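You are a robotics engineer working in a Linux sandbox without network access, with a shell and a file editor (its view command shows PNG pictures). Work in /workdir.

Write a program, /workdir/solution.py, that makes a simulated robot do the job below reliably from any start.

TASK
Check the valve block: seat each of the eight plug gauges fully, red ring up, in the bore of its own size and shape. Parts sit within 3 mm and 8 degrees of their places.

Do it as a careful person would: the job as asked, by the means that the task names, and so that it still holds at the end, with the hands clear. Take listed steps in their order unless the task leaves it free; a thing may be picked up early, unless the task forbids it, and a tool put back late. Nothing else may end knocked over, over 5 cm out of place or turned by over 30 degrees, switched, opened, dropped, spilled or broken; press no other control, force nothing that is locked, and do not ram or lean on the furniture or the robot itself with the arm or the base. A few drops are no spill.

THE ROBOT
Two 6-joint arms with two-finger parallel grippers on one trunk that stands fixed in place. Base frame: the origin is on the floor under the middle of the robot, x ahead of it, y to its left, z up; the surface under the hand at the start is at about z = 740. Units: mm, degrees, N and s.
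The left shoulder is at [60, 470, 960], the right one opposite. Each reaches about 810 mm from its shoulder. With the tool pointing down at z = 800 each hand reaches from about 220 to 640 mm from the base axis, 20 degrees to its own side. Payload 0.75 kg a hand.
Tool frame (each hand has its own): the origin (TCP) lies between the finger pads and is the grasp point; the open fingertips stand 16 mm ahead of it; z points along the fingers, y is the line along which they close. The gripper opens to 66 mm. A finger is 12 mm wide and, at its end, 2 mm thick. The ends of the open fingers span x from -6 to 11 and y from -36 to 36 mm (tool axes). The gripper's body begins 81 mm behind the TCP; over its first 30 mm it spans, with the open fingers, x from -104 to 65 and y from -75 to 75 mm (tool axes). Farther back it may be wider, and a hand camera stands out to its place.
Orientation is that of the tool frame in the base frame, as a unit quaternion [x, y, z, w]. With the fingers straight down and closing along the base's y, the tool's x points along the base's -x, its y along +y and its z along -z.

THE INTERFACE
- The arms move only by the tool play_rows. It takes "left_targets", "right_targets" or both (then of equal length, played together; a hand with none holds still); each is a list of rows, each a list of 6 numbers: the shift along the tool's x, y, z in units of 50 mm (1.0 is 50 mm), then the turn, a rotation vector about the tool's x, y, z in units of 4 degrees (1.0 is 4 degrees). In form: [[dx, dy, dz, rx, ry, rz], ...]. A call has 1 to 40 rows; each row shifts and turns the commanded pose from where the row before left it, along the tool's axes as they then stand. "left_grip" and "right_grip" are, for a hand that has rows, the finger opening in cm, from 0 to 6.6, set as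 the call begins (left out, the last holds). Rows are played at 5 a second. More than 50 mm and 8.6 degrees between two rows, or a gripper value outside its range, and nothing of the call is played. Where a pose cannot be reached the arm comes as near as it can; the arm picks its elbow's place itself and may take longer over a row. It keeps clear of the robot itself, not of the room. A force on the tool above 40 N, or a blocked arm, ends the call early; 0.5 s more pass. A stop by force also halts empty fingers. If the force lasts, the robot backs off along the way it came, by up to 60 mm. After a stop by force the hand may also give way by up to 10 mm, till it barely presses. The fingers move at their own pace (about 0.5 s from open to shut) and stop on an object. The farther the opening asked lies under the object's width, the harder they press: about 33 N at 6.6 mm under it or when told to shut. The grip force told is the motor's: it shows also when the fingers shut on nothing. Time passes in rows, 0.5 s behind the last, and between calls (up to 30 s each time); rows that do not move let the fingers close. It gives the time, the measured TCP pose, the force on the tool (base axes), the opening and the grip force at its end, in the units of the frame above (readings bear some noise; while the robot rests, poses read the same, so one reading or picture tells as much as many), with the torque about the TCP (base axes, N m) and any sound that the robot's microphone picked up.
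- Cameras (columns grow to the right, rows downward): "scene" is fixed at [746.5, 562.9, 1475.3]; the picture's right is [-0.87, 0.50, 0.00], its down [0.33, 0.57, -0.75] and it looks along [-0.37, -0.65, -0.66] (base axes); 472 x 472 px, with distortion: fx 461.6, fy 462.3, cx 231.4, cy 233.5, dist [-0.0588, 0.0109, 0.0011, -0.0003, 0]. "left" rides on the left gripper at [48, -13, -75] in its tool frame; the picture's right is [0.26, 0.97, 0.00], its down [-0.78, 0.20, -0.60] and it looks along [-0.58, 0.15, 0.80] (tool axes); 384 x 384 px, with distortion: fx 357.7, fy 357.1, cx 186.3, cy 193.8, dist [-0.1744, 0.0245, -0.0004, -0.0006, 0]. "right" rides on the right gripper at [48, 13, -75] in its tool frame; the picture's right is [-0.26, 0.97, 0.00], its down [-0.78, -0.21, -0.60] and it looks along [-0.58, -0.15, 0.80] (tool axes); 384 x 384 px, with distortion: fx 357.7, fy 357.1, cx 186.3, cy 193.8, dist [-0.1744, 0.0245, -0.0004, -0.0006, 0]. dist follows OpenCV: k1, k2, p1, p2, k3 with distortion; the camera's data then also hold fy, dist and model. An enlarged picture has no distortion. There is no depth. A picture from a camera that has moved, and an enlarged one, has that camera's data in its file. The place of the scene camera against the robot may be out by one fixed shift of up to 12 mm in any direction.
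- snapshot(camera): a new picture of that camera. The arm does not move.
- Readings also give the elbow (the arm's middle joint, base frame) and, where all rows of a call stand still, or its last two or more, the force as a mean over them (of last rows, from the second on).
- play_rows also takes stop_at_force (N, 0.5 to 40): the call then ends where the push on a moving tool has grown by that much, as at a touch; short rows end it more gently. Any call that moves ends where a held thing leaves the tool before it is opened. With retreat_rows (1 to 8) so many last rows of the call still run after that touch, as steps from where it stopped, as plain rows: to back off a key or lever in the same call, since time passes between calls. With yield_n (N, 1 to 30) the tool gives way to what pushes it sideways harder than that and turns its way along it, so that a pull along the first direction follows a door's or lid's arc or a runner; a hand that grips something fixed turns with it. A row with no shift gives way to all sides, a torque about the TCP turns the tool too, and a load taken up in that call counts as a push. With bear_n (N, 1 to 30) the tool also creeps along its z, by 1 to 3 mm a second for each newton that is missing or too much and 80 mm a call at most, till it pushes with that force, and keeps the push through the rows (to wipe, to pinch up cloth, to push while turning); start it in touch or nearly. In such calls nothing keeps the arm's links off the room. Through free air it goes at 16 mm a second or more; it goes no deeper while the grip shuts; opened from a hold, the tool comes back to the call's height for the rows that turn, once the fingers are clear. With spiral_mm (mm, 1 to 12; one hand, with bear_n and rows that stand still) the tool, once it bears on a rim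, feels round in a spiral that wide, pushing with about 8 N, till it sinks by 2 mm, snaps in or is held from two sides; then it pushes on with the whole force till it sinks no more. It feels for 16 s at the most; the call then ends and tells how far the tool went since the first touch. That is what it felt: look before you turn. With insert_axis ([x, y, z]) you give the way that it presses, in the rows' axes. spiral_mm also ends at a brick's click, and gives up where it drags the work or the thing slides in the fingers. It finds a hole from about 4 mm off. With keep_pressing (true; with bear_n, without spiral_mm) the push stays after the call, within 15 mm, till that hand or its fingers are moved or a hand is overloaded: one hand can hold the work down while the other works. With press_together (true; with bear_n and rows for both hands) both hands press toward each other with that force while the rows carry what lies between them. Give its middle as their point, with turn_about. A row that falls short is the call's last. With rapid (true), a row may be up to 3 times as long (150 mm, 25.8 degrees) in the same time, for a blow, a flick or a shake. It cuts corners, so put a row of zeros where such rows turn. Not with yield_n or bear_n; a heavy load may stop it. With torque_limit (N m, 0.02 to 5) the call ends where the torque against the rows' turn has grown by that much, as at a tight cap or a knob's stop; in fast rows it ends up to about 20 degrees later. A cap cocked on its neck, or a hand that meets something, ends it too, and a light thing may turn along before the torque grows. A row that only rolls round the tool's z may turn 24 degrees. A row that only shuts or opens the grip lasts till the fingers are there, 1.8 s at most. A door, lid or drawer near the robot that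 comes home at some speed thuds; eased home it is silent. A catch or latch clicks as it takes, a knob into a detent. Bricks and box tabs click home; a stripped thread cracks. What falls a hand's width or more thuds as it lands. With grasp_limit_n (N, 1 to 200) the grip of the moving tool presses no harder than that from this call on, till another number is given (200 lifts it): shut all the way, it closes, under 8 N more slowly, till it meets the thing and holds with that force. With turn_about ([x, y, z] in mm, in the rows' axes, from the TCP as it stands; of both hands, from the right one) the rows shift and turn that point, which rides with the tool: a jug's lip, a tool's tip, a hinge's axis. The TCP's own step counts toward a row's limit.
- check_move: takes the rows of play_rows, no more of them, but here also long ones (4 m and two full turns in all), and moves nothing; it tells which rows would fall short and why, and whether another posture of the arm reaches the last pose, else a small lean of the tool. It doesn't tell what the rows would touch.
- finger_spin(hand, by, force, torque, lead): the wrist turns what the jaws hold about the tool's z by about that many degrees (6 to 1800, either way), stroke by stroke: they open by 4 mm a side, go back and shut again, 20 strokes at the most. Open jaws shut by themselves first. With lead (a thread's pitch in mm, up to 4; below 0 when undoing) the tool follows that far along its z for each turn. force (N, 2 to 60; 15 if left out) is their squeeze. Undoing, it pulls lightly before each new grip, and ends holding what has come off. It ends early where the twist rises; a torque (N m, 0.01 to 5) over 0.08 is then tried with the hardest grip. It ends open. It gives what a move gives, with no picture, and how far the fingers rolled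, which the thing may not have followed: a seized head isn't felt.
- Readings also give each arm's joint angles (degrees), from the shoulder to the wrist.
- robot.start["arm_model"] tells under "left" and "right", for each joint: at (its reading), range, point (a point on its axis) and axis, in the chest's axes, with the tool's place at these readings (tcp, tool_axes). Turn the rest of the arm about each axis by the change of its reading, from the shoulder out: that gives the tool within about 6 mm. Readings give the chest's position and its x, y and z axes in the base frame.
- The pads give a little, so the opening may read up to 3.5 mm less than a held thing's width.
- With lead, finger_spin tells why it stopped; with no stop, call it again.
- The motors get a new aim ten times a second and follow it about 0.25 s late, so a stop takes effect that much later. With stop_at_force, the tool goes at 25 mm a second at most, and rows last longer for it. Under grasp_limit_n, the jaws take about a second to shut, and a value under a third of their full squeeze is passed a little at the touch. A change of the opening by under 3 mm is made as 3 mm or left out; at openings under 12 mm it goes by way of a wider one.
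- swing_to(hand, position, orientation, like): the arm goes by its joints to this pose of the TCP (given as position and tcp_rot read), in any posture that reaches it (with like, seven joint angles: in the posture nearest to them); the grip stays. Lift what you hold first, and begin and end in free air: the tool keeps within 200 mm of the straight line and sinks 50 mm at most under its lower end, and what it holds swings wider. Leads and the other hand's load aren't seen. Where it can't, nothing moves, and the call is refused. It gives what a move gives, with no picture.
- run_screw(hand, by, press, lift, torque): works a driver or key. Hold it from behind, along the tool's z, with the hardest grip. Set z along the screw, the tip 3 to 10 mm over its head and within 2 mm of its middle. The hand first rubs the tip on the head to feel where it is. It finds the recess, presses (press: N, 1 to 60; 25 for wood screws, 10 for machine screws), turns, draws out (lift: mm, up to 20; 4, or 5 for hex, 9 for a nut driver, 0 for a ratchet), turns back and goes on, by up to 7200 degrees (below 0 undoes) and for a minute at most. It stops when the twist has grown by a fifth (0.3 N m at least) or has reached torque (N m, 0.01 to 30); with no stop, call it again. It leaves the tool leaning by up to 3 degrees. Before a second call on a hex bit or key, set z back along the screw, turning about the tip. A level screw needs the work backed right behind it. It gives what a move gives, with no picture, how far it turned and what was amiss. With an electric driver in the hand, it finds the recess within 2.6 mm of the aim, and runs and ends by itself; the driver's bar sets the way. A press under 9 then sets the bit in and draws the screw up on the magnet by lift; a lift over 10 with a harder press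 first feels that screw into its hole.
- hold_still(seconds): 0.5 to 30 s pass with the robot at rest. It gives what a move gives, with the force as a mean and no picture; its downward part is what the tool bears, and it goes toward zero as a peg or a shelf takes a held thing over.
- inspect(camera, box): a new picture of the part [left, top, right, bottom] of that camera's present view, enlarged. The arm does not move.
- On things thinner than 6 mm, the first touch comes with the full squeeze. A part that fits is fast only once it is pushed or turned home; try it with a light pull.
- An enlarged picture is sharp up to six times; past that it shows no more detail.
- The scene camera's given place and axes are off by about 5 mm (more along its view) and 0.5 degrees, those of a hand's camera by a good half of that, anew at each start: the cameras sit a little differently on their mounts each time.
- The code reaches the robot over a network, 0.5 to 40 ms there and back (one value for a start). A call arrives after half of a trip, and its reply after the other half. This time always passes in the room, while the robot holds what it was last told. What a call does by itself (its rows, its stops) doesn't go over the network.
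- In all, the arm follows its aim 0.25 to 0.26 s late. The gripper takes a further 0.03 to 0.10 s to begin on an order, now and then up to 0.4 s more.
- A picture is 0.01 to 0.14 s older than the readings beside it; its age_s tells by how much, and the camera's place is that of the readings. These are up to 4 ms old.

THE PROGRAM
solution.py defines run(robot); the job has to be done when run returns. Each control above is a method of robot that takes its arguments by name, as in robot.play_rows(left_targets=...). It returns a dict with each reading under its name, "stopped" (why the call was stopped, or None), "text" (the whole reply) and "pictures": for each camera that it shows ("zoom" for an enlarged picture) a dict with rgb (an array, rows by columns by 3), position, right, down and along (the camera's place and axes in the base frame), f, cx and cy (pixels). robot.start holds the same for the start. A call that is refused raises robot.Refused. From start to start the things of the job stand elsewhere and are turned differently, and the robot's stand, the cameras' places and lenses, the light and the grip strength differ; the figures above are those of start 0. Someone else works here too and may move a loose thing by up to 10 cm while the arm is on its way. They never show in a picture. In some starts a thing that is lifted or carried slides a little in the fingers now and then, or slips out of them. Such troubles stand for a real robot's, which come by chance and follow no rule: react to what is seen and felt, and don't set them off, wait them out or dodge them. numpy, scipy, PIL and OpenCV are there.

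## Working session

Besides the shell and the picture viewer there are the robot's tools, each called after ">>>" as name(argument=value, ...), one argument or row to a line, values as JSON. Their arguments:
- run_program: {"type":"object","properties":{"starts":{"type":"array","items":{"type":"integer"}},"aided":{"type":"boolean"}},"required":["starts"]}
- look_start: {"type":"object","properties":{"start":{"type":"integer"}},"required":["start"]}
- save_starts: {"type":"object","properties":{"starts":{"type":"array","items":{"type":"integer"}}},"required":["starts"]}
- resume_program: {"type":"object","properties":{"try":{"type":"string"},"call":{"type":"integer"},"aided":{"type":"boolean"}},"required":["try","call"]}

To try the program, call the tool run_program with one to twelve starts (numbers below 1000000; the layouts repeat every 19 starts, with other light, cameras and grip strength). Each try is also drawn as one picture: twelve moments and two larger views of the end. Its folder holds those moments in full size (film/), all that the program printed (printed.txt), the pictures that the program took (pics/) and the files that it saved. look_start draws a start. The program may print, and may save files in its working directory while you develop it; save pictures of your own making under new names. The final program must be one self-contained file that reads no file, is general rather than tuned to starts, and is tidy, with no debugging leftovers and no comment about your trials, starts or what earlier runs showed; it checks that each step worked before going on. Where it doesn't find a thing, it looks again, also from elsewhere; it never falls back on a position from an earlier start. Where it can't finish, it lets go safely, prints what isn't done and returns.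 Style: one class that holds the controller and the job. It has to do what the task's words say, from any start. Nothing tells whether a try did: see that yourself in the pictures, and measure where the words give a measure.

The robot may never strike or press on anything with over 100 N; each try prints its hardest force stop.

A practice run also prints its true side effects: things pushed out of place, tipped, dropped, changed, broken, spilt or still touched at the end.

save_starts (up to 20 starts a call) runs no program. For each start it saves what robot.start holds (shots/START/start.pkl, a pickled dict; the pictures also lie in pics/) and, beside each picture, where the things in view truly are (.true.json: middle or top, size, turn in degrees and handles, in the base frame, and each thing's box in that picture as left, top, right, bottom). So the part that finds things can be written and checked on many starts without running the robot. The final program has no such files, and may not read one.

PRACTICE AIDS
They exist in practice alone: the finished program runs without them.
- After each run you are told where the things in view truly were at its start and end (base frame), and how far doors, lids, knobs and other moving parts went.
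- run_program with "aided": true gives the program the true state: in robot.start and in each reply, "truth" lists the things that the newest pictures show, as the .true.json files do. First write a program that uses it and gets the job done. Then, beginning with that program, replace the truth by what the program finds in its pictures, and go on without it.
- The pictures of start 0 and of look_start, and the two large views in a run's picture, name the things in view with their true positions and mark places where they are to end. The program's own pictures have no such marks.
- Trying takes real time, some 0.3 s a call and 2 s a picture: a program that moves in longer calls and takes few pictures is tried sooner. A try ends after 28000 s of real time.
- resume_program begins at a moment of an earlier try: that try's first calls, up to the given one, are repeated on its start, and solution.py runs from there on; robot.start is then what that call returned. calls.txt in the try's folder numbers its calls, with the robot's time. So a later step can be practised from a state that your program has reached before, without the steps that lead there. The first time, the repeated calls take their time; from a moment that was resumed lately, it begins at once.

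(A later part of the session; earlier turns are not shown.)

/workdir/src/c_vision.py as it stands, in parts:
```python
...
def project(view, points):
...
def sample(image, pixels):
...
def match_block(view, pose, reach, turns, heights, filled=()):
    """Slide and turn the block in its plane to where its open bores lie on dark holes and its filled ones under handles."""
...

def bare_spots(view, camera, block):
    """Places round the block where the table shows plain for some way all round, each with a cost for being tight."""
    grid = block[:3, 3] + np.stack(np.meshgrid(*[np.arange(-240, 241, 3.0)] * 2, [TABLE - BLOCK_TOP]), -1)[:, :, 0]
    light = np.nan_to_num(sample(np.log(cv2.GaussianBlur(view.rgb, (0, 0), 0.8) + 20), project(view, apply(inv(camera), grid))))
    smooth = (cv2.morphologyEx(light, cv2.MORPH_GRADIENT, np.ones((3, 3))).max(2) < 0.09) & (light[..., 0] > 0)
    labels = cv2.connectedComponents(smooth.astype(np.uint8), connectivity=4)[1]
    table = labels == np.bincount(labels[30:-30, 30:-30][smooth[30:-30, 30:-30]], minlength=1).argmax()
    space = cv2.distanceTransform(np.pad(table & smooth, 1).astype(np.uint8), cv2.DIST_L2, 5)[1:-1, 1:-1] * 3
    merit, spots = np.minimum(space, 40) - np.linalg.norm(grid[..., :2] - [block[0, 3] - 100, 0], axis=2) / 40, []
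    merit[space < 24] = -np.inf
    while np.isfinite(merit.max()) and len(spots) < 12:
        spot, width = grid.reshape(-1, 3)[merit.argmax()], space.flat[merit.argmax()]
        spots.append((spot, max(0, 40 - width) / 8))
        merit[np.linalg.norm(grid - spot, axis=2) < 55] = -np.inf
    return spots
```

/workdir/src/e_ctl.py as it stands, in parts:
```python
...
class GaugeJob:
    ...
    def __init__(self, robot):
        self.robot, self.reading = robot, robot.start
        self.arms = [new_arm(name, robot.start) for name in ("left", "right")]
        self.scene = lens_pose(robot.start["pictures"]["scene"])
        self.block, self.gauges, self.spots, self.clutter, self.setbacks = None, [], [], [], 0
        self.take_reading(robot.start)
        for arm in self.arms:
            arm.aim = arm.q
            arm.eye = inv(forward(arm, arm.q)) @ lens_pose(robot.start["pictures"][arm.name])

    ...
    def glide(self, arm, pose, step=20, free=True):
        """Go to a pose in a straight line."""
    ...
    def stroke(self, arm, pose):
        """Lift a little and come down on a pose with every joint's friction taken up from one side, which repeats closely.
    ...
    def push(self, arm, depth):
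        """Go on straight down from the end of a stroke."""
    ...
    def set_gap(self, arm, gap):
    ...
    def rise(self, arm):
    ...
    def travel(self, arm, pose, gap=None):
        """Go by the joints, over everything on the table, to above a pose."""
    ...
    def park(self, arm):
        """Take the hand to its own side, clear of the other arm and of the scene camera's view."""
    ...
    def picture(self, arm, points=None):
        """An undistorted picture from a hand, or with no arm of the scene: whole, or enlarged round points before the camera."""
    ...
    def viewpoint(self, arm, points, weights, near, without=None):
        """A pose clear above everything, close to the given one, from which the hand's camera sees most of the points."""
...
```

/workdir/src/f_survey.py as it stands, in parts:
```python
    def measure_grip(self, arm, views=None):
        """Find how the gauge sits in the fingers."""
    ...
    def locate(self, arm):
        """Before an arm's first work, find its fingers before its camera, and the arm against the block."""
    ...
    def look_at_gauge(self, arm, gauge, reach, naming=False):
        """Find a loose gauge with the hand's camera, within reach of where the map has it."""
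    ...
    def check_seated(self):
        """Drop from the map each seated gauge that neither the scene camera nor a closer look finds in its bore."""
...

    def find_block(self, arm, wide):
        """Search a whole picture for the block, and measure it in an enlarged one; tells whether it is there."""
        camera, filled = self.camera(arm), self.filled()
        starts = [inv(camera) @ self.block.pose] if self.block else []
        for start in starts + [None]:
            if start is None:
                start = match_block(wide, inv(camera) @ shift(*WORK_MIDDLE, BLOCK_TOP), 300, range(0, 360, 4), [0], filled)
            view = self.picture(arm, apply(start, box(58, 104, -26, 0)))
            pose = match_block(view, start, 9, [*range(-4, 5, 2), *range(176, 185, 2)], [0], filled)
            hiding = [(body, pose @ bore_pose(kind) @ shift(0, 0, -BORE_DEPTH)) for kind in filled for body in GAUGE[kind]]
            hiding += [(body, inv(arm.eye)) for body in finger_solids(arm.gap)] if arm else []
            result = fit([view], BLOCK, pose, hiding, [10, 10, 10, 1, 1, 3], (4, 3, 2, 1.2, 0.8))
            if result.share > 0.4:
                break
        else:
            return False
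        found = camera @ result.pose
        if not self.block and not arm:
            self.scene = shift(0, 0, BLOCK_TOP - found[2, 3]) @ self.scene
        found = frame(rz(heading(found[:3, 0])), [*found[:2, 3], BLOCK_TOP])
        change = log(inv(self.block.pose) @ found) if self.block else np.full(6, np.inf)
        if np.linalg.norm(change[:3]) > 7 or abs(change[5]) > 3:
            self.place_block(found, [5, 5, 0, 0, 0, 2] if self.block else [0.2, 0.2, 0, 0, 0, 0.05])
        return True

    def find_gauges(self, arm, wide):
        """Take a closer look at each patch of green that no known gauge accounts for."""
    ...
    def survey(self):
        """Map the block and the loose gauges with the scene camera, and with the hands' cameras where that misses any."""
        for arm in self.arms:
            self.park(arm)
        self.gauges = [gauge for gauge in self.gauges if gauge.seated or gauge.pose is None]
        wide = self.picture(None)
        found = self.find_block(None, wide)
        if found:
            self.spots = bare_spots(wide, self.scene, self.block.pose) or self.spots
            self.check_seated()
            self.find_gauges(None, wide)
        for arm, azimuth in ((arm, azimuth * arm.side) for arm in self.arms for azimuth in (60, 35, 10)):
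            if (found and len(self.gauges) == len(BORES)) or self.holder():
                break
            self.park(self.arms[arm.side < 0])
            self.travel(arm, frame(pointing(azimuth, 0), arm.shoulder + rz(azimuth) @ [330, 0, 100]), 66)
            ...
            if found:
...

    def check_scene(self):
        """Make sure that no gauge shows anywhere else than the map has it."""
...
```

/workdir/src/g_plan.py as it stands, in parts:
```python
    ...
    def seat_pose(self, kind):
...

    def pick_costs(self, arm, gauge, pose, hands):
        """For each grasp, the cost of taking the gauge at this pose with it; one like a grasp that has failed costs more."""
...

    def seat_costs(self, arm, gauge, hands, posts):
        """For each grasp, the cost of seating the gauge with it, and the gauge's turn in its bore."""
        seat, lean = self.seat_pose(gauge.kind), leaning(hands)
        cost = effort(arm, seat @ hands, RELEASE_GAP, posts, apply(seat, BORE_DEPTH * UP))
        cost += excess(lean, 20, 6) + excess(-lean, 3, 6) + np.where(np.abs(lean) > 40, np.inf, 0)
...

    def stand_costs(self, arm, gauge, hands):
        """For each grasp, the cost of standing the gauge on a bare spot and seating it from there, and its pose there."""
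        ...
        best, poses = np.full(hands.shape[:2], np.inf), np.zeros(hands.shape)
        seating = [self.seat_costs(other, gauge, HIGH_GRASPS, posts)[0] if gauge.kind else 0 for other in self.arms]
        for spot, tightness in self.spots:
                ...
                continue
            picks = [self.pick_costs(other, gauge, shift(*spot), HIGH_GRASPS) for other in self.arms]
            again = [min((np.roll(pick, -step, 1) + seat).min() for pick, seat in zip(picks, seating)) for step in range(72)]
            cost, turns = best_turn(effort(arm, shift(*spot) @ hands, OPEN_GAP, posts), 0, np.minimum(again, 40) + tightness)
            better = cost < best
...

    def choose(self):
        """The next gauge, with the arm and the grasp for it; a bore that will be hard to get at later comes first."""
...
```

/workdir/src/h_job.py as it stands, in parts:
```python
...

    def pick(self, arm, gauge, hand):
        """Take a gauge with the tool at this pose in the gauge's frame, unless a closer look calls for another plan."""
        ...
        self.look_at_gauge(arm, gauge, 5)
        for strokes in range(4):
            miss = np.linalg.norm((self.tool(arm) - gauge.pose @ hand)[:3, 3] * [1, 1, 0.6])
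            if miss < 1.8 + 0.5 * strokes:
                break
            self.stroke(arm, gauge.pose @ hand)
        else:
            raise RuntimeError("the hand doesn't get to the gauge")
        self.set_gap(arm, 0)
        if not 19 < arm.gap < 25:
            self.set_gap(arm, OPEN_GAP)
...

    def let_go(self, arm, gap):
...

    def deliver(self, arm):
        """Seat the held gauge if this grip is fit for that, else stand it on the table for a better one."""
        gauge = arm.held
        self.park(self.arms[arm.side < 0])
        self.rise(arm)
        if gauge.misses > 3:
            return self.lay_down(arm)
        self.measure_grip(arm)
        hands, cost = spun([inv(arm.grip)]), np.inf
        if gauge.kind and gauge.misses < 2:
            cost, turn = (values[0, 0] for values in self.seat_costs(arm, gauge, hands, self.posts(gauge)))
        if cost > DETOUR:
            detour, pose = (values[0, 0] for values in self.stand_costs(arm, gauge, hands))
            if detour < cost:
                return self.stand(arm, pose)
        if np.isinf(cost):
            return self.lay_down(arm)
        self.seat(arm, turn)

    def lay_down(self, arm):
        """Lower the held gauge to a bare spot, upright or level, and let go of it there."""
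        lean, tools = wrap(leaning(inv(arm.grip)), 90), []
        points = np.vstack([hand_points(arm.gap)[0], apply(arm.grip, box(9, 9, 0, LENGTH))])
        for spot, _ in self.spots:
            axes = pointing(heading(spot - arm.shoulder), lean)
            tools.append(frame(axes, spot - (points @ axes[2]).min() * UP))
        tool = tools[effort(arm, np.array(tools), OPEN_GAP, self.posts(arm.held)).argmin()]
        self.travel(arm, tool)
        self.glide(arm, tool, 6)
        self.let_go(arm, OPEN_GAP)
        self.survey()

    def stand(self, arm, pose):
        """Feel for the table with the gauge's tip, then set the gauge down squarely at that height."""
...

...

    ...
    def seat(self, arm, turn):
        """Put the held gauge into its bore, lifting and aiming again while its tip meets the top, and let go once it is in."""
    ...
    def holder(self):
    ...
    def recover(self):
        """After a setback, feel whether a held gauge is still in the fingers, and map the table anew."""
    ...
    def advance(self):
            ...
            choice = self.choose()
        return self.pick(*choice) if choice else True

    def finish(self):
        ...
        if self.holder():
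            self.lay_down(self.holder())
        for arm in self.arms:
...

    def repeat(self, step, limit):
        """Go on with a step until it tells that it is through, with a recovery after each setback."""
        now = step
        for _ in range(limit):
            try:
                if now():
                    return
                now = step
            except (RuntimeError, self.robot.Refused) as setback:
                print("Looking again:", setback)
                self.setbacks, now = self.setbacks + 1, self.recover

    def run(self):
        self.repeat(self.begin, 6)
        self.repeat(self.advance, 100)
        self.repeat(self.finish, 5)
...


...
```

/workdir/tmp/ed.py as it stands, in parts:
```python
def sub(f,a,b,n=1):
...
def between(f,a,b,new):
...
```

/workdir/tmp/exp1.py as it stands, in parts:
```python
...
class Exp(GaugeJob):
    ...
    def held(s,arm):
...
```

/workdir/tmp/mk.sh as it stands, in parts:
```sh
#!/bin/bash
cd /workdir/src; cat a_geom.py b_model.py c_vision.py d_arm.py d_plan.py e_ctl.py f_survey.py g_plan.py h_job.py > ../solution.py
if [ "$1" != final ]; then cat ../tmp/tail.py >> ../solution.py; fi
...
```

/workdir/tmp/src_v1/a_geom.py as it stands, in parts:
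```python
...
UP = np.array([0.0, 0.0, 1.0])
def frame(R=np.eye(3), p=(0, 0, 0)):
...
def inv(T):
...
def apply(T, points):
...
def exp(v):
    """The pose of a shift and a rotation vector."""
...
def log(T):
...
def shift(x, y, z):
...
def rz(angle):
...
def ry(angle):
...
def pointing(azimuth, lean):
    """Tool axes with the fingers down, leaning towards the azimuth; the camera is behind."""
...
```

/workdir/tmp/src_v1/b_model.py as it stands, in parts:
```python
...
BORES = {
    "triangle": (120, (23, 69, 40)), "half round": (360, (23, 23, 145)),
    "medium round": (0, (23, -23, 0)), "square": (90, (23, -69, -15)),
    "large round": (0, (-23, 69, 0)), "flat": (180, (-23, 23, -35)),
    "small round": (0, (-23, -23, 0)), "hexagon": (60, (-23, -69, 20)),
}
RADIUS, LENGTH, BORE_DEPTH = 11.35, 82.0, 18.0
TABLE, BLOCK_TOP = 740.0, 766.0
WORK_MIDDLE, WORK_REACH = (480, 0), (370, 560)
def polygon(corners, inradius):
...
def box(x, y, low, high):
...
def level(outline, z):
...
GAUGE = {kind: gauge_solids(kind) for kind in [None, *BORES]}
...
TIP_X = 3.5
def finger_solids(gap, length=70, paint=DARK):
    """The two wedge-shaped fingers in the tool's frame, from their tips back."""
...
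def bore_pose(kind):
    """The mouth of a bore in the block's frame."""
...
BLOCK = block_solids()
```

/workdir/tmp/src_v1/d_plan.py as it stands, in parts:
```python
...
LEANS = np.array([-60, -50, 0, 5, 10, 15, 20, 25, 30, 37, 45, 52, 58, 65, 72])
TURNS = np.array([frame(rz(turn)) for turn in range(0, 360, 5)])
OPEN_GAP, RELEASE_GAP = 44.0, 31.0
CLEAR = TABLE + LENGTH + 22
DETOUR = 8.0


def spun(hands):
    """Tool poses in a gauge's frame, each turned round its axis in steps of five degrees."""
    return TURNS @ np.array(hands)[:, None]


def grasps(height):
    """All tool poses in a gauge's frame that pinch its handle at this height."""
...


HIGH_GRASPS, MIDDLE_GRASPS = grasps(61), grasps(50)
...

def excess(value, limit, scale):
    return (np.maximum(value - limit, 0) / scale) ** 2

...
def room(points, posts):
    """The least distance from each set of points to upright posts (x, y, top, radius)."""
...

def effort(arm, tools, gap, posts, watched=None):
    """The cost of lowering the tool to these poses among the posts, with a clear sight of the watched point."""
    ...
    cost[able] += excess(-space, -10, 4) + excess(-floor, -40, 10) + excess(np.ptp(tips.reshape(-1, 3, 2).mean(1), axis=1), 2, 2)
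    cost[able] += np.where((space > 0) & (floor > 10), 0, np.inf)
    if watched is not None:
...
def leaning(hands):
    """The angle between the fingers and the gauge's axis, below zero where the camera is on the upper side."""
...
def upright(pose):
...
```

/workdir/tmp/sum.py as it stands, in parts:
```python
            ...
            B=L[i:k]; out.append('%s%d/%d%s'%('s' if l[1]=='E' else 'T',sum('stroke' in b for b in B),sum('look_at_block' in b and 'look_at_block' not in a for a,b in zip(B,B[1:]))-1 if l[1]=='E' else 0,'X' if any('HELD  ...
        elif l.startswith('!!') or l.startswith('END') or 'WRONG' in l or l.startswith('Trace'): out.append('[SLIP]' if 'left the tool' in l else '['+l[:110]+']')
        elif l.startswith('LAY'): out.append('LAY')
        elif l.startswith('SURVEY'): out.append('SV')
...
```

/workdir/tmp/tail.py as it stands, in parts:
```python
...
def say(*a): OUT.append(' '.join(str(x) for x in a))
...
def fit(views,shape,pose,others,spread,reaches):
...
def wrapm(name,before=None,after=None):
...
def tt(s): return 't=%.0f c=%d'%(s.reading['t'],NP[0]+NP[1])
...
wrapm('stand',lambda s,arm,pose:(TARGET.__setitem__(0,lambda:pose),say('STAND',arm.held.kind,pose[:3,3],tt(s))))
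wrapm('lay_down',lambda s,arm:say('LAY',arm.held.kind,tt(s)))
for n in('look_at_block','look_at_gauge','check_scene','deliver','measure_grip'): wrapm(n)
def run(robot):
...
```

View /workdir/tmp/z.png

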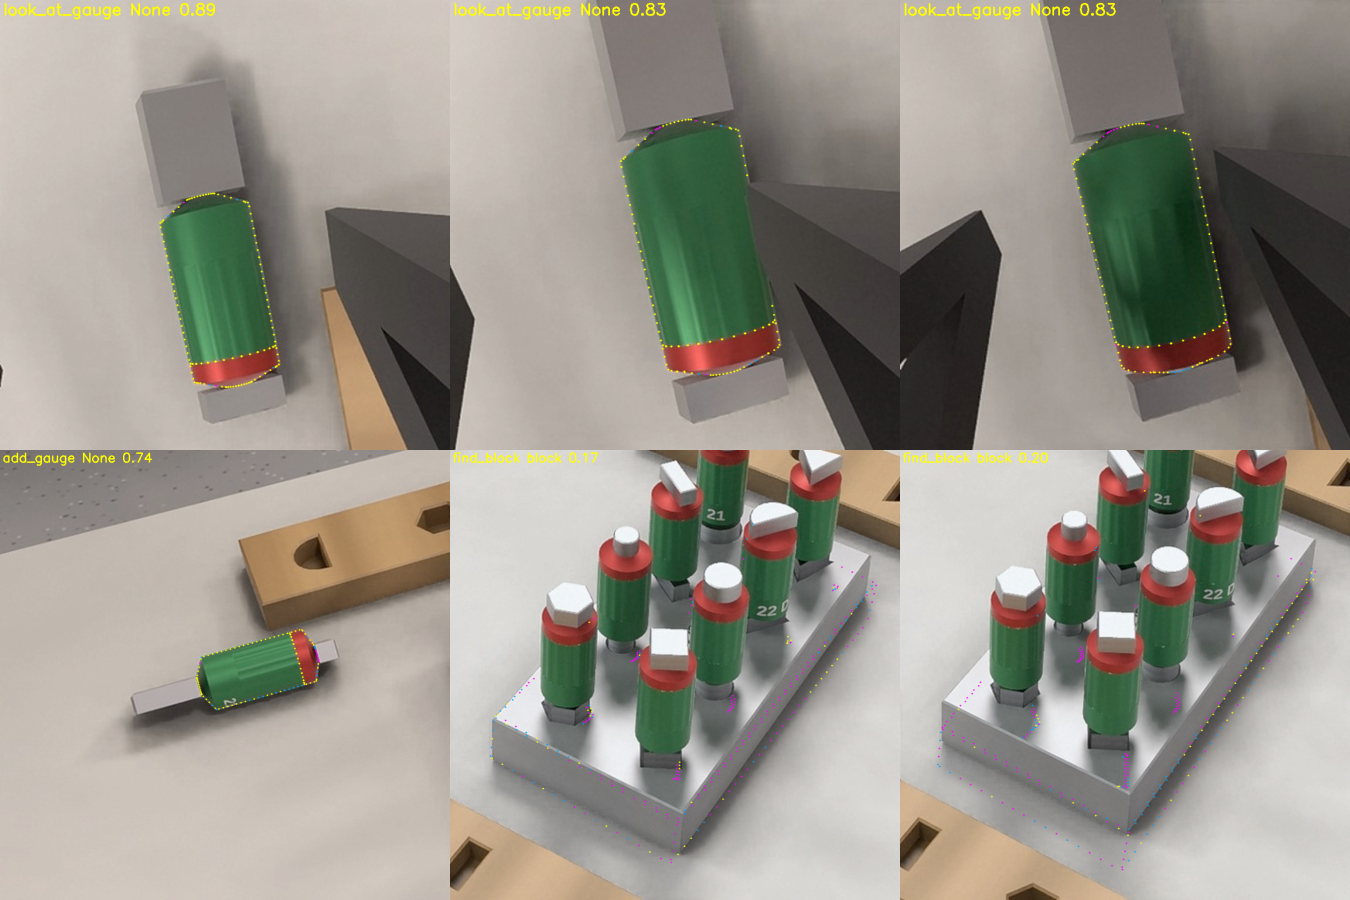

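```bash
cd /workdir/tmp; python3 - <<'E'
from ed import *
# ---- table map
between('c_vision.py','def bare_spots(',None,'''def map_table(view, camera, middle):
    """A grid on the table round a point, and for each cell how far all round it the table shows plain."""
    grid = np.stack(np.meshgrid(*[np.arange(-360, 361, 3.0) + at for at in middle[:2]], [TABLE]), -1)[:, :, 0]
    light = np.nan_to_num(sample(np.log(cv2.GaussianBlur(view.rgb, (0, 0), 0.8) + 20), project(view, apply(inv(camera), grid))))
    smooth = (cv2.morphologyEx(light, cv2.MORPH_GRADIENT, np.ones((3, 3))).max(2) < 0.09) & (light[..., 0] > 0)
    labels = cv2.connectedComponents(smooth.astype(np.uint8), connectivity=4)[1]
    top = labels == np.bincount(labels[70:-70, 70:-70][smooth[70:-70, 70:-70]], minlength=1).argmax()
    return Record(grid=grid, space=cv2.distanceTransform(np.pad(top & smooth, 1).astype(np.uint8), cv2.DIST_L2, 5)[1:-1, 1:-1] * 3)


def space_at(table, points):
    return np.nan_to_num(sample(table.space, (points[..., :2] - table.grid[0, 0, :2]) / 3))


def bare_spots(table, near):
    """The roomiest places of the table towards a point, each with a cost for being tight."""
    merit, spots = np.minimum(table.space, 48) - np.linalg.norm(table.grid[..., :2] - near, axis=2) / 12, []
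    merit[table.space < 24] = -np.inf
    while np.isfinite(merit.max()) and len(spots) < 14:
        spot, space = table.grid.reshape(-1, 3)[merit.argmax()], table.space.flat[merit.argmax()]
        spots.append((spot, max(0, 40 - space) / 8))
        merit[np.linalg.norm(table.grid - spot, axis=2) < 55] = -np.inf
    return spots


''')
sub('f_survey.py','''            self.spots = bare_spots(wide, self.scene, self.block.pose) or self.spots
''','''            self.table = map_table(wide, self.scene, self.block.pose[:3, 3])
            self.spots = bare_spots(self.table, [self.block.pose[0, 3] - 100, 0]) or self.spots
''')
# ---- grasps
between('d_plan.py','LEANS =','def spun','''TURNS = np.array([frame(rz(turn)) for turn in range(0, 360, 5)])
OPEN_GAP, RELEASE_GAP, DRAG_GAP = 44.0, 31.0, 13.0
CLEAR = TABLE + LENGTH + 22
# What it costs, beside the awkwardness of the poses, to stand a gauge on the table or to lay it down on the way.
DETOUR, RELAY = 8.0, 30.0


''')
between('d_plan.py','def grasps(','def excess','''def grasps(leans, height, distance):
    """All tool poses in a gauge's frame that aim at its axis at this height, from this distance."""
    return spun([frame(pointing(0, lean), height * UP) @ shift(-TIP_X, 0, -distance) for lean in leans])


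STANDING_GRASPS = grasps([0, 5, 10, 15, 20, 25, 30, 37, 45, 52, 58, 65, 72], 61, 9)
LYING_GRASPS = grasps([-90, -60, -52, -45, 45, 52, 58, 65, 72, 90], 58, 9)
CRADLES = grasps([-105, -90, -75, 75, 90, 105], 46, 21)


def hand_points(gap):
    """Points on the outside of the fingers, and on the gripper's body, camera and wrist, in the tool's frame."""
    fingers = [[TIP_X + x * (5 + (0.2 if x > 0 else 0.33) * back), y * (gap / 2 + 1.9 + min(0.45 * back, 15 + 0.15 * back)), 16 - back]
               for back in (0, 8, 16, 24, 32, 45, 60, 78) for x in (-1, 0, 1) for y in (-1, 1)]
    body = [[x, y, -81] for x in np.linspace(-104, 65, 9) for y in np.linspace(-75, 75, 8)]
    body += [[x, y, -111] for x in (-104, 65) for y in np.linspace(-75, 75, 8)]
    lens = [[x, y, z] for x, z in ((39, -64), (71, -64), (71, -96)) for y in (-29, -10, 10, 29)]
    wrist = [[*corner, z] for corner in polygon(10, 42) for z in range(-130, -240, -21)]
    return np.array(fingers), np.array(body + lens + wrist)


''')
sub('d_plan.py','def effort(arm, tools, gap, posts, watched=None):','def effort(arm, tools, gap, posts, table, watched=None):')
sub('d_plan.py','''    cost[able] += np.where((space > 0)''','''    if able.any():
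        cost[able] += excess((TABLE + 22 * (space_at(table, body) < 3) - body[..., 2]).max(1), -15, 5)
    cost[able] += np.where((space > 0)''')
between('g_plan.py','    def pick_costs','    def seat_costs','''    def pick_costs(self, arm, hands, pose, posts, gap=OPEN_GAP):
        """For each grasp, the cost of putting the hand so to a gauge at this pose; one like a grasp that has failed costs more."""
        tools = pose @ hands
        cost = effort(arm, tools, gap, posts, self.table) + excess(np.degrees(np.arccos(np.clip(-tools[..., 2, 2], -1, 1))), 20, 20)
        for failed in arm.failed:
            cost += 6 * np.exp(-np.square((tools - failed)[..., :3, :] / [0.7, 0.7, 0.7, 25]).sum((-2, -1)))
        return cost

''')
sub('g_plan.py','RELEASE_GAP, posts, apply','RELEASE_GAP, posts, self.table, apply')
sub('g_plan.py','HIGH_GRASPS, posts)[0] if','STANDING_GRASPS, posts)[0] if')
sub('g_plan.py','self.pick_costs(other, gauge, shift(*spot), HIGH_GRASPS)','self.pick_costs(other, STANDING_GRASPS, shift(*spot), posts)')
sub('g_plan.py','OPEN_GAP, posts), 0, np.minimum(again, 40) + tightness)','OPEN_GAP, posts, self.table), 0, np.minimum(again, 40) + tightness)')
between('g_plan.py','    def choose(self):',None,'''    def lay_pose(self, arm):
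        """Where to lay the held gauge level on a bare spot, turned so that it can be stood up from there."""
        posts, hands, best = self.posts(arm.held), spun([inv(arm.grip)]), (np.inf, None)
        standing = [self.stand_costs(other, arm.held, LYING_GRASPS)[0] for other in self.arms]
        for spot, tightness in self.spots:
            for azimuth in range(0, 360, 45):
                pose = frame(rz(azimuth) @ ry(90), spot + RADIUS * UP) @ shift(0, 0, -LENGTH / 2)
                cost = effort(arm, pose @ hands, OPEN_GAP, posts, self.table)[0] + 3 * tightness
                cost += excess(-room(apply(pose, box(0, 0, 0, LENGTH))[None], posts)[0], -30, 5)
                if cost.min() < best[0]:
                    again = min((self.pick_costs(other, LYING_GRASPS, pose, posts) + stand).min()
                                for other, stand in zip(self.arms, standing))
                    best = min(best, (cost.min() + min(again, 2 * RELAY), pose @ TURNS[cost.argmin()]), key=lambda pair: pair[0])
        return best[1]

    def plan(self, gauge):
        """The cost of each grasp of a loose gauge with each arm, the grasps, and how urgent its bore is.

        A bore is urgent if it will be much harder to get at once the others are filled.
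        """
        hands, posts = STANDING_GRASPS if upright(gauge.pose) else LYING_GRASPS, self.posts(gauge)
        picks = np.array([self.pick_costs(arm, hands, gauge.pose, posts) for arm in self.arms])
        cost, urgency = picks + (np.inf if upright(gauge.pose) else RELAY), 0
        if gauge.kind:
            crowded = [(*apply(self.seat_pose(kind), LENGTH * UP), RADIUS) for kind in BORES if kind != gauge.kind]
            now, later = (np.array([self.seat_costs(arm, gauge, hands, around)[0] for arm in self.arms]) for around in (posts, crowded))
            cost = picks + now
            urgency = min((picks + later).min(), later.min() + DETOUR, 99) - min(cost.min(), now.min() + DETOUR, 99)
        if cost.min() > DETOUR + 2:
            cost = np.minimum(cost, picks + [self.stand_costs(arm, gauge, hands)[0] for arm in self.arms])
        return cost, hands, urgency

    def choose(self):
        """The next step with its arm, gauge and grasp; a lying gauge that can't be taken where it is gets dragged clear."""
        choices = []
        for gauge in (gauge for gauge in self.gauges if not gauge.seated):
            (cost, hands, urgency), step, gap = self.plan(gauge), self.pick, OPEN_GAP
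            tries = sum(np.linalg.norm(tool[:3, 3] - apply(gauge.pose, 52 * UP)) < 35 for arm in self.arms for tool in arm.failed)
            if not upright(gauge.pose) and (tries % 2 or cost.min() > RELAY + 8):
                drags = np.array([self.pick_costs(arm, CRADLES, gauge.pose, self.posts(gauge)[3:], DRAG_GAP) for arm in self.arms])
                if np.isfinite(drags.min()):
                    cost, hands, step, gap = drags + 2 * RELAY, CRADLES, self.drag, DRAG_GAP
            if np.isfinite(cost.min()) and tries < 8:
                side, lean, turn = np.unravel_index(cost.argmin(), cost.shape)
                arm, hand = self.arms[side], hands[lean, turn]
                alone, hemmed = (effort(arm, (gauge.pose @ hand)[None], gap, posts, self.table)[0] for posts in ([], self.posts(gauge)[3:]))
                choices.append((0.05 * cost.min() + hemmed - alone - urgency + tries, step, arm, gauge, hand))
        return min(choices, key=lambda choice: choice[0])[1:] if choices else None

''')
between('h_job.py','    def pick(self','        for strokes in range(4):','''    def approach(self, arm, gauge, hand, gap):
        """Bring the tool close above this pose in a gauge's frame; tells whether the plan still holds after a closer look."""
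        self.park(self.arms[arm.side < 0])
        self.locate(arm)
        kind, planned = gauge.kind, gauge.pose
        arm.failed.append(planned @ hand)
        points = apply(planned, box(22, 22, 20, LENGTH))
        self.travel(arm, self.viewpoint(arm, points, np.ones(8), planned @ hand, gauge), OPEN_GAP)
        self.look_at_gauge(arm, gauge, 18, naming=True)
        change = log(inv(planned) @ gauge.pose)
        if gauge.kind != kind or np.linalg.norm(change[:3]) > 15 or np.linalg.norm(change[3:]) > 12:
            arm.failed.pop()
            return False
        self.travel(arm, gauge.pose @ hand)
        self.check_scene()
        self.glide(arm, shift(0, 0, 42) @ gauge.pose @ hand)
        self.look_at_gauge(arm, gauge, 8)
        if gap != OPEN_GAP:
            self.set_gap(arm, gap)
        return True

    def drag(self, arm, gauge, hand):
        """Press the fingertips on a lying gauge's handle and draw it to where the table is most open."""
        if not self.approach(arm, gauge, hand, DRAG_GAP):
            return
        ways = level(polygon(16, 1), 0)
        swept = apply(gauge.pose, np.outer([5, 41, 77], UP))[:, None, None] + ways * np.array([20, 35, 50, 65])[:, None, None]
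        merit = np.minimum(space_at(self.table, swept), 30).sum((0, 1)) + 20 * ways @ rz(140 * self.setbacks)[0]
        merit -= 20 * np.clip(15 - room(swept.reshape(-1, len(ways), 3).swapaxes(0, 1), self.posts(gauge)[3:]), 0, 30)
        tool = gauge.pose @ hand
        self.stroke(arm, shift(0, 0, 9) @ tool)
        self.push(arm, (self.tool(arm) - tool)[2, 3])
        self.glide(arm, shift(*45 * ways[merit.argmax()]) @ tool, 4, free=False)
        self.survey()

    def pick(self, arm, gauge, hand):
        """Take a gauge with the tool at this pose in the gauge's frame, and lift it."""
        if not self.approach(arm, gauge, hand, OPEN_GAP):
            return
        self.glide(arm, gauge.pose @ hand, 8)
        self.look_at_gauge(arm, gauge, 5)
''')
sub('h_job.py','''        for strokes in range(4):
            miss = np.linalg.norm((self.tool(arm) - gauge.pose @ hand)[:3, 3] * [1, 1, 0.6])
            if miss < 1.8 + 0.5 * strokes:
                break
            self.stroke(arm, gauge.pose @ hand)
        else:
            raise RuntimeError("the hand doesn't get to the gauge")
''','''        for strokes in range(4):
            miss = np.linalg.norm((self.tool(arm) - gauge.pose @ hand)[:3, 3] * [1, 1, 0.6])
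            if miss < 1.8 + 0.5 * strokes:
                break
            if strokes == 3 or (strokes and miss > 6):
                arm.trim = np.zeros(6)
                raise RuntimeError("the hand doesn't get to the gauge")
            self.stroke(arm, gauge.pose @ hand)
''')
between('h_job.py','    def deliver(self','    def stand(self','''    def deliver(self, arm):
        """Seat the held gauge if this grip is fit for that, else put it on the table for a better one."""
        gauge = arm.held
        self.park(self.arms[arm.side < 0])
        self.rise(arm)
        if gauge.misses > 3:
            return self.put_down(arm)
        self.measure_grip(arm)
        hands, cost = spun([inv(arm.grip)]), np.inf
        if gauge.kind and gauge.misses < 2:
            cost, turn = (values[0, 0] for values in self.seat_costs(arm, gauge, hands, self.posts(gauge)))
        if cost > DETOUR:
            detour, pose = (values[0, 0] for values in self.stand_costs(arm, gauge, hands))
            if detour < cost and (detour < RELAY + 10 or abs(leaning(inv(arm.grip))) < 75):
                return self.stand(arm, pose)
        return self.seat(arm, turn) if np.isfinite(cost) else self.put_down(arm)

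    def put_down(self, arm):
        """Lower the held gauge to a bare spot and let go: level if it is held across the fingers, else as it hangs."""
        pose = self.lay_pose(arm) if abs(leaning(inv(arm.grip))) > 45 else None
        if pose is None:
            tools = np.array([shift(*spot) @ TURNS @ inv(arm.grip) for spot, _ in self.spots]).reshape(-1, 4, 4)
            tool = tools[effort(arm, tools, OPEN_GAP, self.posts(arm.held), self.table).argmin()]
        else:
            tool = pose @ inv(arm.grip)
        self.travel(arm, tool)
        self.glide(arm, shift(0, 0, 8) @ tool)
        self.stroke(arm, shift(0, 0, 4) @ tool)
        self.push(arm, (self.tool(arm) - tool)[2, 3] + 3)
        self.let_go(arm, OPEN_GAP)
        self.survey()

''')
sub('h_job.py','self.lay_down(self.holder())','self.put_down(self.holder())')
sub('h_job.py','return self.pick(*choice) if choice else True','return choice[0](*choice[1:]) if choice else True')
between('h_job.py','    def repeat(self','    def run(self)','''    def repeat(self, step, limit):
        """Go on with a step until it tells that it is through, with a recovery after each setback."""
        failures = 0
        for _ in range(limit):
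            try:
                if self.recover() if failures else step():
                    return
                failures = 0
            except (RuntimeError, self.robot.Refused) as setback:
                print("Looking again:", setback)
                self.setbacks, failures = self.setbacks + 1, failures + 1
                if failures > 4:
                    return

''')
sub('e_ctl.py','''self.block, self.gauges, self.spots, self.clutter, self.setbacks = None, [], [], [], 0''','''self.block, self.table, self.gauges, self.spots, self.clutter, self.setbacks = None, None, [], [], [], 0''')
# ---- find_block
between('f_survey.py','    def find_block(self','        found = camera @ result.pose','''    def block_guesses(self, arm, wide):
        """Enlarged pictures and poses from which to fit the block: where the map has it, then wherever it seems to show."""
        camera, filled = self.camera(arm), self.filled()
        if self.block:
            pose = inv(camera) @ self.block.pose
            yield self.picture(arm, apply(pose, box(58, 104, -26, 0))), pose
        start = match_block(wide, inv(camera) @ shift(*WORK_MIDDLE, BLOCK_TOP), 300, range(0, 360, 4), [0], filled)
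        view = self.picture(arm, apply(start, box(66, 112, -26, 0)))
        pose = match_block(view, start, 9, [*range(-4, 5, 2), *range(176, 185, 2)], [0], filled)
        for step in [(0, 0), *polygon(6, 5), *polygon(10, 11)]:
            yield view, pose @ shift(*step, 0)

    def find_block(self, arm, wide):
        """Search a whole picture for the block, and measure it in an enlarged one; tells whether it is there."""
        camera = self.camera(arm)
        for view, pose in self.block_guesses(arm, wide):
            hiding = [(body, pose @ bore_pose(kind) @ shift(0, 0, -BORE_DEPTH)) for kind in self.filled() for body in GAUGE[kind]]
            hiding += [(body, inv(arm.eye)) for body in finger_solids(arm.gap)] if arm else []
            result = fit([view], BLOCK, pose, hiding, [10, 10, 10, 1, 1, 3], (4, 3, 2, 1.2, 0.8))
            if result.share > 0.42 and result.count > 120:
                break
        else:
            return False
''')
between('f_survey.py','''        found = self.find_block(None, wide)''','''        for arm, azimuth in''','''        found = self.find_block(None, wide)
        self.table = map_table(wide, self.scene, self.block.pose[:3, 3] if self.block else WORK_MIDDLE)
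        self.spots = bare_spots(self.table, [WORK_MIDDLE[0] - 130, 0]) or self.spots
        if found:
            self.check_seated()
            self.find_gauges(None, wide)
''')
s=open('tail.py').read()
s=s.replace("wrapm('lay_down',lambda s,arm:say('LAY',arm.held.kind,tt(s)))","wrapm('put_down',lambda s,arm:say('LAY',arm.held.kind,tt(s)))\nwrapm('drag',lambda s,arm,g,hand:say('DRAG',arm.name,'%.0f'%leaning(hand),tt(s)))")
open('tail.py','w').write(s)
s=open('sum.py').read()
s=s.replace("elif l.startswith('LAY'): out.append('LAY')","elif l.startswith('LAY') or l.startswith('DRAG'): out.append(l[:4])").replace("or 'WRONG' in l","or ('WRONG' in l and 'G None' not in l)")
open('sum.py','w').write(s)
E
cd ..; tmp/mk.sh dev; cat tmp/p1.py
```

```text
1524 solution.py
from dev import *
import time
for f in('d_arm','d_plan'): exec(open(f'../src/{f}.py').read())
DETOUR=8
exec('class P:\n'+open('../src/g_plan.py').read())
off={'square':45,'triangle':-30,'hexagon':30,'half round':90}
for s in map(int,sys.argv[1:]):
    st=pickle.load(open(f'../shots/{s}/start.pkl','rb'))
    t=json.load(open(f'../shots/{s}/pics/000_scene.true.json')); t=t if isinstance(t,list) else t['things']
    j=P(); j.arms=[new_arm(h,st) for h in('left','right')]; j.gauges=[]; j.note=lambda *a:None
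    for a in j.arms: a.eye=shift(48,13*a.side,-75)
    for x in t:
        if x['name']=='valve block': j.block=Record(pose=shift(*x['centre'][:2],766))
        if 'plug' in x['name']:
            k=x['name'][:-11]; j.gauges.append(Record(kind=k,seated=False,shunned=np.zeros((2,len(LEANS),72)),pose=frame(rz(x['yaw']+off.get(k,0)),[*x['centre'][:2],740])))
    j.spots=[np.array([*(j.block.pose[:2,3]+d),740]) for d in[(x,y) for x in(-140,-90,90) for y in(-80,0,80)]]
    out=[];t0=time.time()
    for n in range(14):
        c=j.choose()
        if c is None: break
        arm,g,hand,ix=c; pc=j.pick_costs(arm,g,g.pose,hand[None,None])[0,0]; H=spun([hand]); g.pose=None
        sc,turn=j.seat_costs(arm,g,H,j.posts(g)); 
        tag='%s%s%d:%.0f'%(g.kind[:3],arm.name[0].upper(),LEANS[ix[1]],pc)
        if sc[0,0]>DETOUR:
            tc,pose=j.stand_costs(arm,g,H)
            if tc[0,0]<sc[0,0]: g.pose=pose[0,0]; out.append(tag+'>T%.0f'%tc[0,0]); continue
        g.pose=j.seat_pose(g.kind)@turn[0,0]; g.seated=True; out.append(tag+'+%.0f'%sc[0,0])
    print(s,sum(g.seated for g in j.gauges),' '.join(out),'%.0fs'%(time.time()-t0),flush=True)
```

```bash
cd /workdir && ls && wc -l src/* && cat tmp/mk.sh && cat tmp/tail.py
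```

```text
pics
runs
shots
solution.py
src
start0
tmp
   68 src/a_geom.py
  150 src/b_model.py
  270 src/c_vision.py
   70 src/d_arm.py
   92 src/d_plan.py
  199 src/e_ctl.py
  267 src/f_survey.py
   93 src/g_plan.py
  236 src/h_job.py
 1445 total
#!/bin/bash
cd /workdir/src; cat a_geom.py b_model.py c_vision.py d_arm.py d_plan.py e_ctl.py f_survey.py g_plan.py h_job.py > ../solution.py
if [ "$1" != final ]; then cat ../tmp/tail.py >> ../solution.py; fi
if [ -n "$2" ]; then cat ../tmp/$2 >> ../solution.py; fi
cd ..; python3 -c "import ast;ast.parse(open('solution.py').read())"; wc -l solution.py


# ===== DEV =====
import pickle, sys, time, traceback
np.set_printoptions(precision=1,suppress=True,linewidth=220)
LOG=[]; STR=[]; J=[None]; OFF={'square':45,'triangle':-30,'hexagon':30,'half round':90}; NP=[0,0]; OUT=[]
def say(*a): OUT.append(' '.join(str(x) for x in a))
_fit=fit
def fit(views,shape,pose,others,spread,reaches):
    r=_fit(views,shape,pose,others,spread,reaches); who=sys._getframe(1).f_code.co_name
    name='block' if shape is BLOCK else next((str(k) for k in GAUGE if GAUGE[k] is shape),'fingers')
    if reaches[-1]<1.3 and name!='fingers':
        e=visible_edges(*solid_edges(shape,r.pose),r.pose,others+[(b,r.pose) for b in shape],1.25)
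        res=np.full(len(e.points),np.nan)
        if len(e.points):
            for v in sorted(views,key=lambda v:v.f):
                o,w=find_edges(v,e,.5); res[w]=o[w]
        for v in views:
            if not hasattr(v,'jpg'): v.jpg=dict(jpg=cv2.imencode('.jpg',v.rgb.astype(np.uint8),[1,93])[1].tobytes(),f=v.f,cx=v.centre[0],cy=v.centre[1])
        LOG.append((who,name,[v.jpg for v in views],pose,r.pose,e.points.astype(np.float32),res.astype(np.float32),r.share,r.coloured,[(a.name,a.gap,a.eye,a.grip if a.held else None,a.q,a.errors) for a in J[0].arms]))
    if reaches[-1]<1.3: say('    #%d'%(len(LOG)-1),who,name,'n%d s%.2f c%.2f'%(r.count,r.share,r.coloured),log(inv(pose)@r.pose))
    return r
class Spy:
    def __init__(s,robot): s.r=robot; s.start=robot.start; s.Refused=robot.Refused; s.truth={}; s.see(robot.start)
    def see(s,reply):
        for t in reply.get('truth',[]) or []:
            if 'plug' in t['name'] or 'valve' in t['name']: s.truth[t['name'].replace(' plug gauge','')]=t
        return reply
    def inspect(s,**k): NP[0]+=1; return s.see(s.r.inspect(**k))
    def __getattr__(s,n):
        def f(**k): NP[1]+=1; return getattr(s.r,n)(**k)
        return f
def wrapm(name,before=None,after=None):
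    m=getattr(GaugeJob,name)
    def w(s,*a,**k):
        if before: before(s,*a,**k)
        try: r=m(s,*a,**k)
        except RuntimeError as e:
            if not hasattr(e,'told'): e.told=1; say('!!',name,e)
            raise
        if after: after(s,r,*a,**k)
        return r
    setattr(GaugeJob,name,w)
def gl(s):
    T=s.robot.truth; d=np.array(T['valve block']['centre'][:2])-s.block.pose[:2,3] if T and s.block else 0
    for g in s.gauges:
        if g.seated or g.pose is None: continue
        c=apply(g.pose,[0,0,41]); x=''
        if T:
            k,t=min(((k,t) for k,t in T.items() if k in BORES),key=lambda kt:np.linalg.norm(np.array(kt[1]['centre'])-c-[*d,0]))
            x='truth %s %s yaw %.0f tilt %s'%('ok' if k==g.kind else 'WRONG '+k,c+[*d,0]-t['centre'],wrap(heading(g.pose[:3,0])-t['yaw']-OFF.get(k,0),BORES[k][0] or 1e-9),t['tilt'])
        v=np.sort(g.votes); say('  G',g.kind,c,'tilt %.0f'%between(g.pose[:3,2],UP),'margin %.2f'%(v[-1]-v[-2]),x)
TARGET=[None]
def pl(s,r,arm,path,gap=None,free=True,trust=None):
    if trust is None and not free: trust=0
    x=''
    if arm.held and TARGET[0]:
        t=log(inv(TARGET[0]())@s.tool(arm)@arm.grip)
        if t[2]<30 and np.hypot(*t[:2])<20: x='tip %s'%t
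    e=log(inv(true_pose(arm,path[-1],arm.errors))@s.tool(arm)); big=np.linalg.norm(e[:3])>5 or np.linalg.norm(e[3:])>2
    if x or big or gap==0: say('    play',NP[0]+NP[1],len(path),{None:'free',0:'push',.85:'stroke'}[trust],x,'OFF %s q %s'%(e,arm.q) if big else '','gap %s'%arm.gap if gap==0 else '')
    if x or trust==.85: STR.append((NP[0]+NP[1],arm.name,trust,np.array(path),arm.q,arm.aim,arm.errors,t if x else None,s.reading[arm.name+'_force']))
def tt(s): return 't=%.0f c=%d'%(s.reading['t'],NP[0]+NP[1])
wrapm('play',after=pl)
wrapm('push',after=lambda s,r,arm,d:pl(s,r,arm,[arm.q],trust=0))
wrapm('stroke',after=lambda s,r,arm,pose:pl(s,r,arm,[joints_for(arm,pose,arm.q[3])],trust=.85))
wrapm('survey',lambda s:say('SURVEY',tt(s)),lambda s,r:(say('  block',s.block.pose[:3,3],'%.1f'%heading(s.block.pose[:3,0]),'spots',len(s.spots),'clutter',s.clutter),gl(s)))
wrapm('pick',lambda s,arm,g,hand:(TARGET.__setitem__(0,None),say('PICK',g.kind,arm.name,'lean',"%.0f"%leaning(hand),'az %.0f'%wrap(heading((g.pose@hand)[:3,1])-90-heading(g.pose[:3,3]-arm.shoulder)),g.pose[:3,3],tt(s))))
wrapm('seat',lambda s,arm,turn:(TARGET.__setitem__(0,lambda k=arm.held.kind:s.block.pose@bore_pose(k)@turn),say('SEAT',arm.held.kind,tt(s))),lambda s,r,arm,turn:say('  ->','HELD STILL' if arm.held else 'released'))
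wrapm('stand',lambda s,arm,pose:(TARGET.__setitem__(0,lambda:pose),say('STAND',arm.held.kind,pose[:3,3],tt(s))))
wrapm('put_down',lambda s,arm:say('LAY',arm.held.kind,tt(s)))
wrapm('drag',lambda s,arm,g,hand:say('DRAG',arm.name,'%.0f'%leaning(hand),tt(s)))
for n in('look_at_block','look_at_gauge','check_scene','deliver','measure_grip'): wrapm(n)
def run(robot):
    j=J[0]=GaugeJob(Spy(robot)); t0=time.process_time()
    try: j.run()
    except Exception: say(traceback.format_exc()); print(traceback.format_exc()[-700:])
    finally:
        say('END',tt(j),'pictures',NP[0],'cpu %.0f'%(time.process_time()-t0)); print(OUT[-1]); open('trace.txt','w').write('\n'.join(OUT)+'\n'); pickle.dump(LOG,open('log.pkl','wb')); pickle.dump(STR,open('str.pkl','wb'))
```

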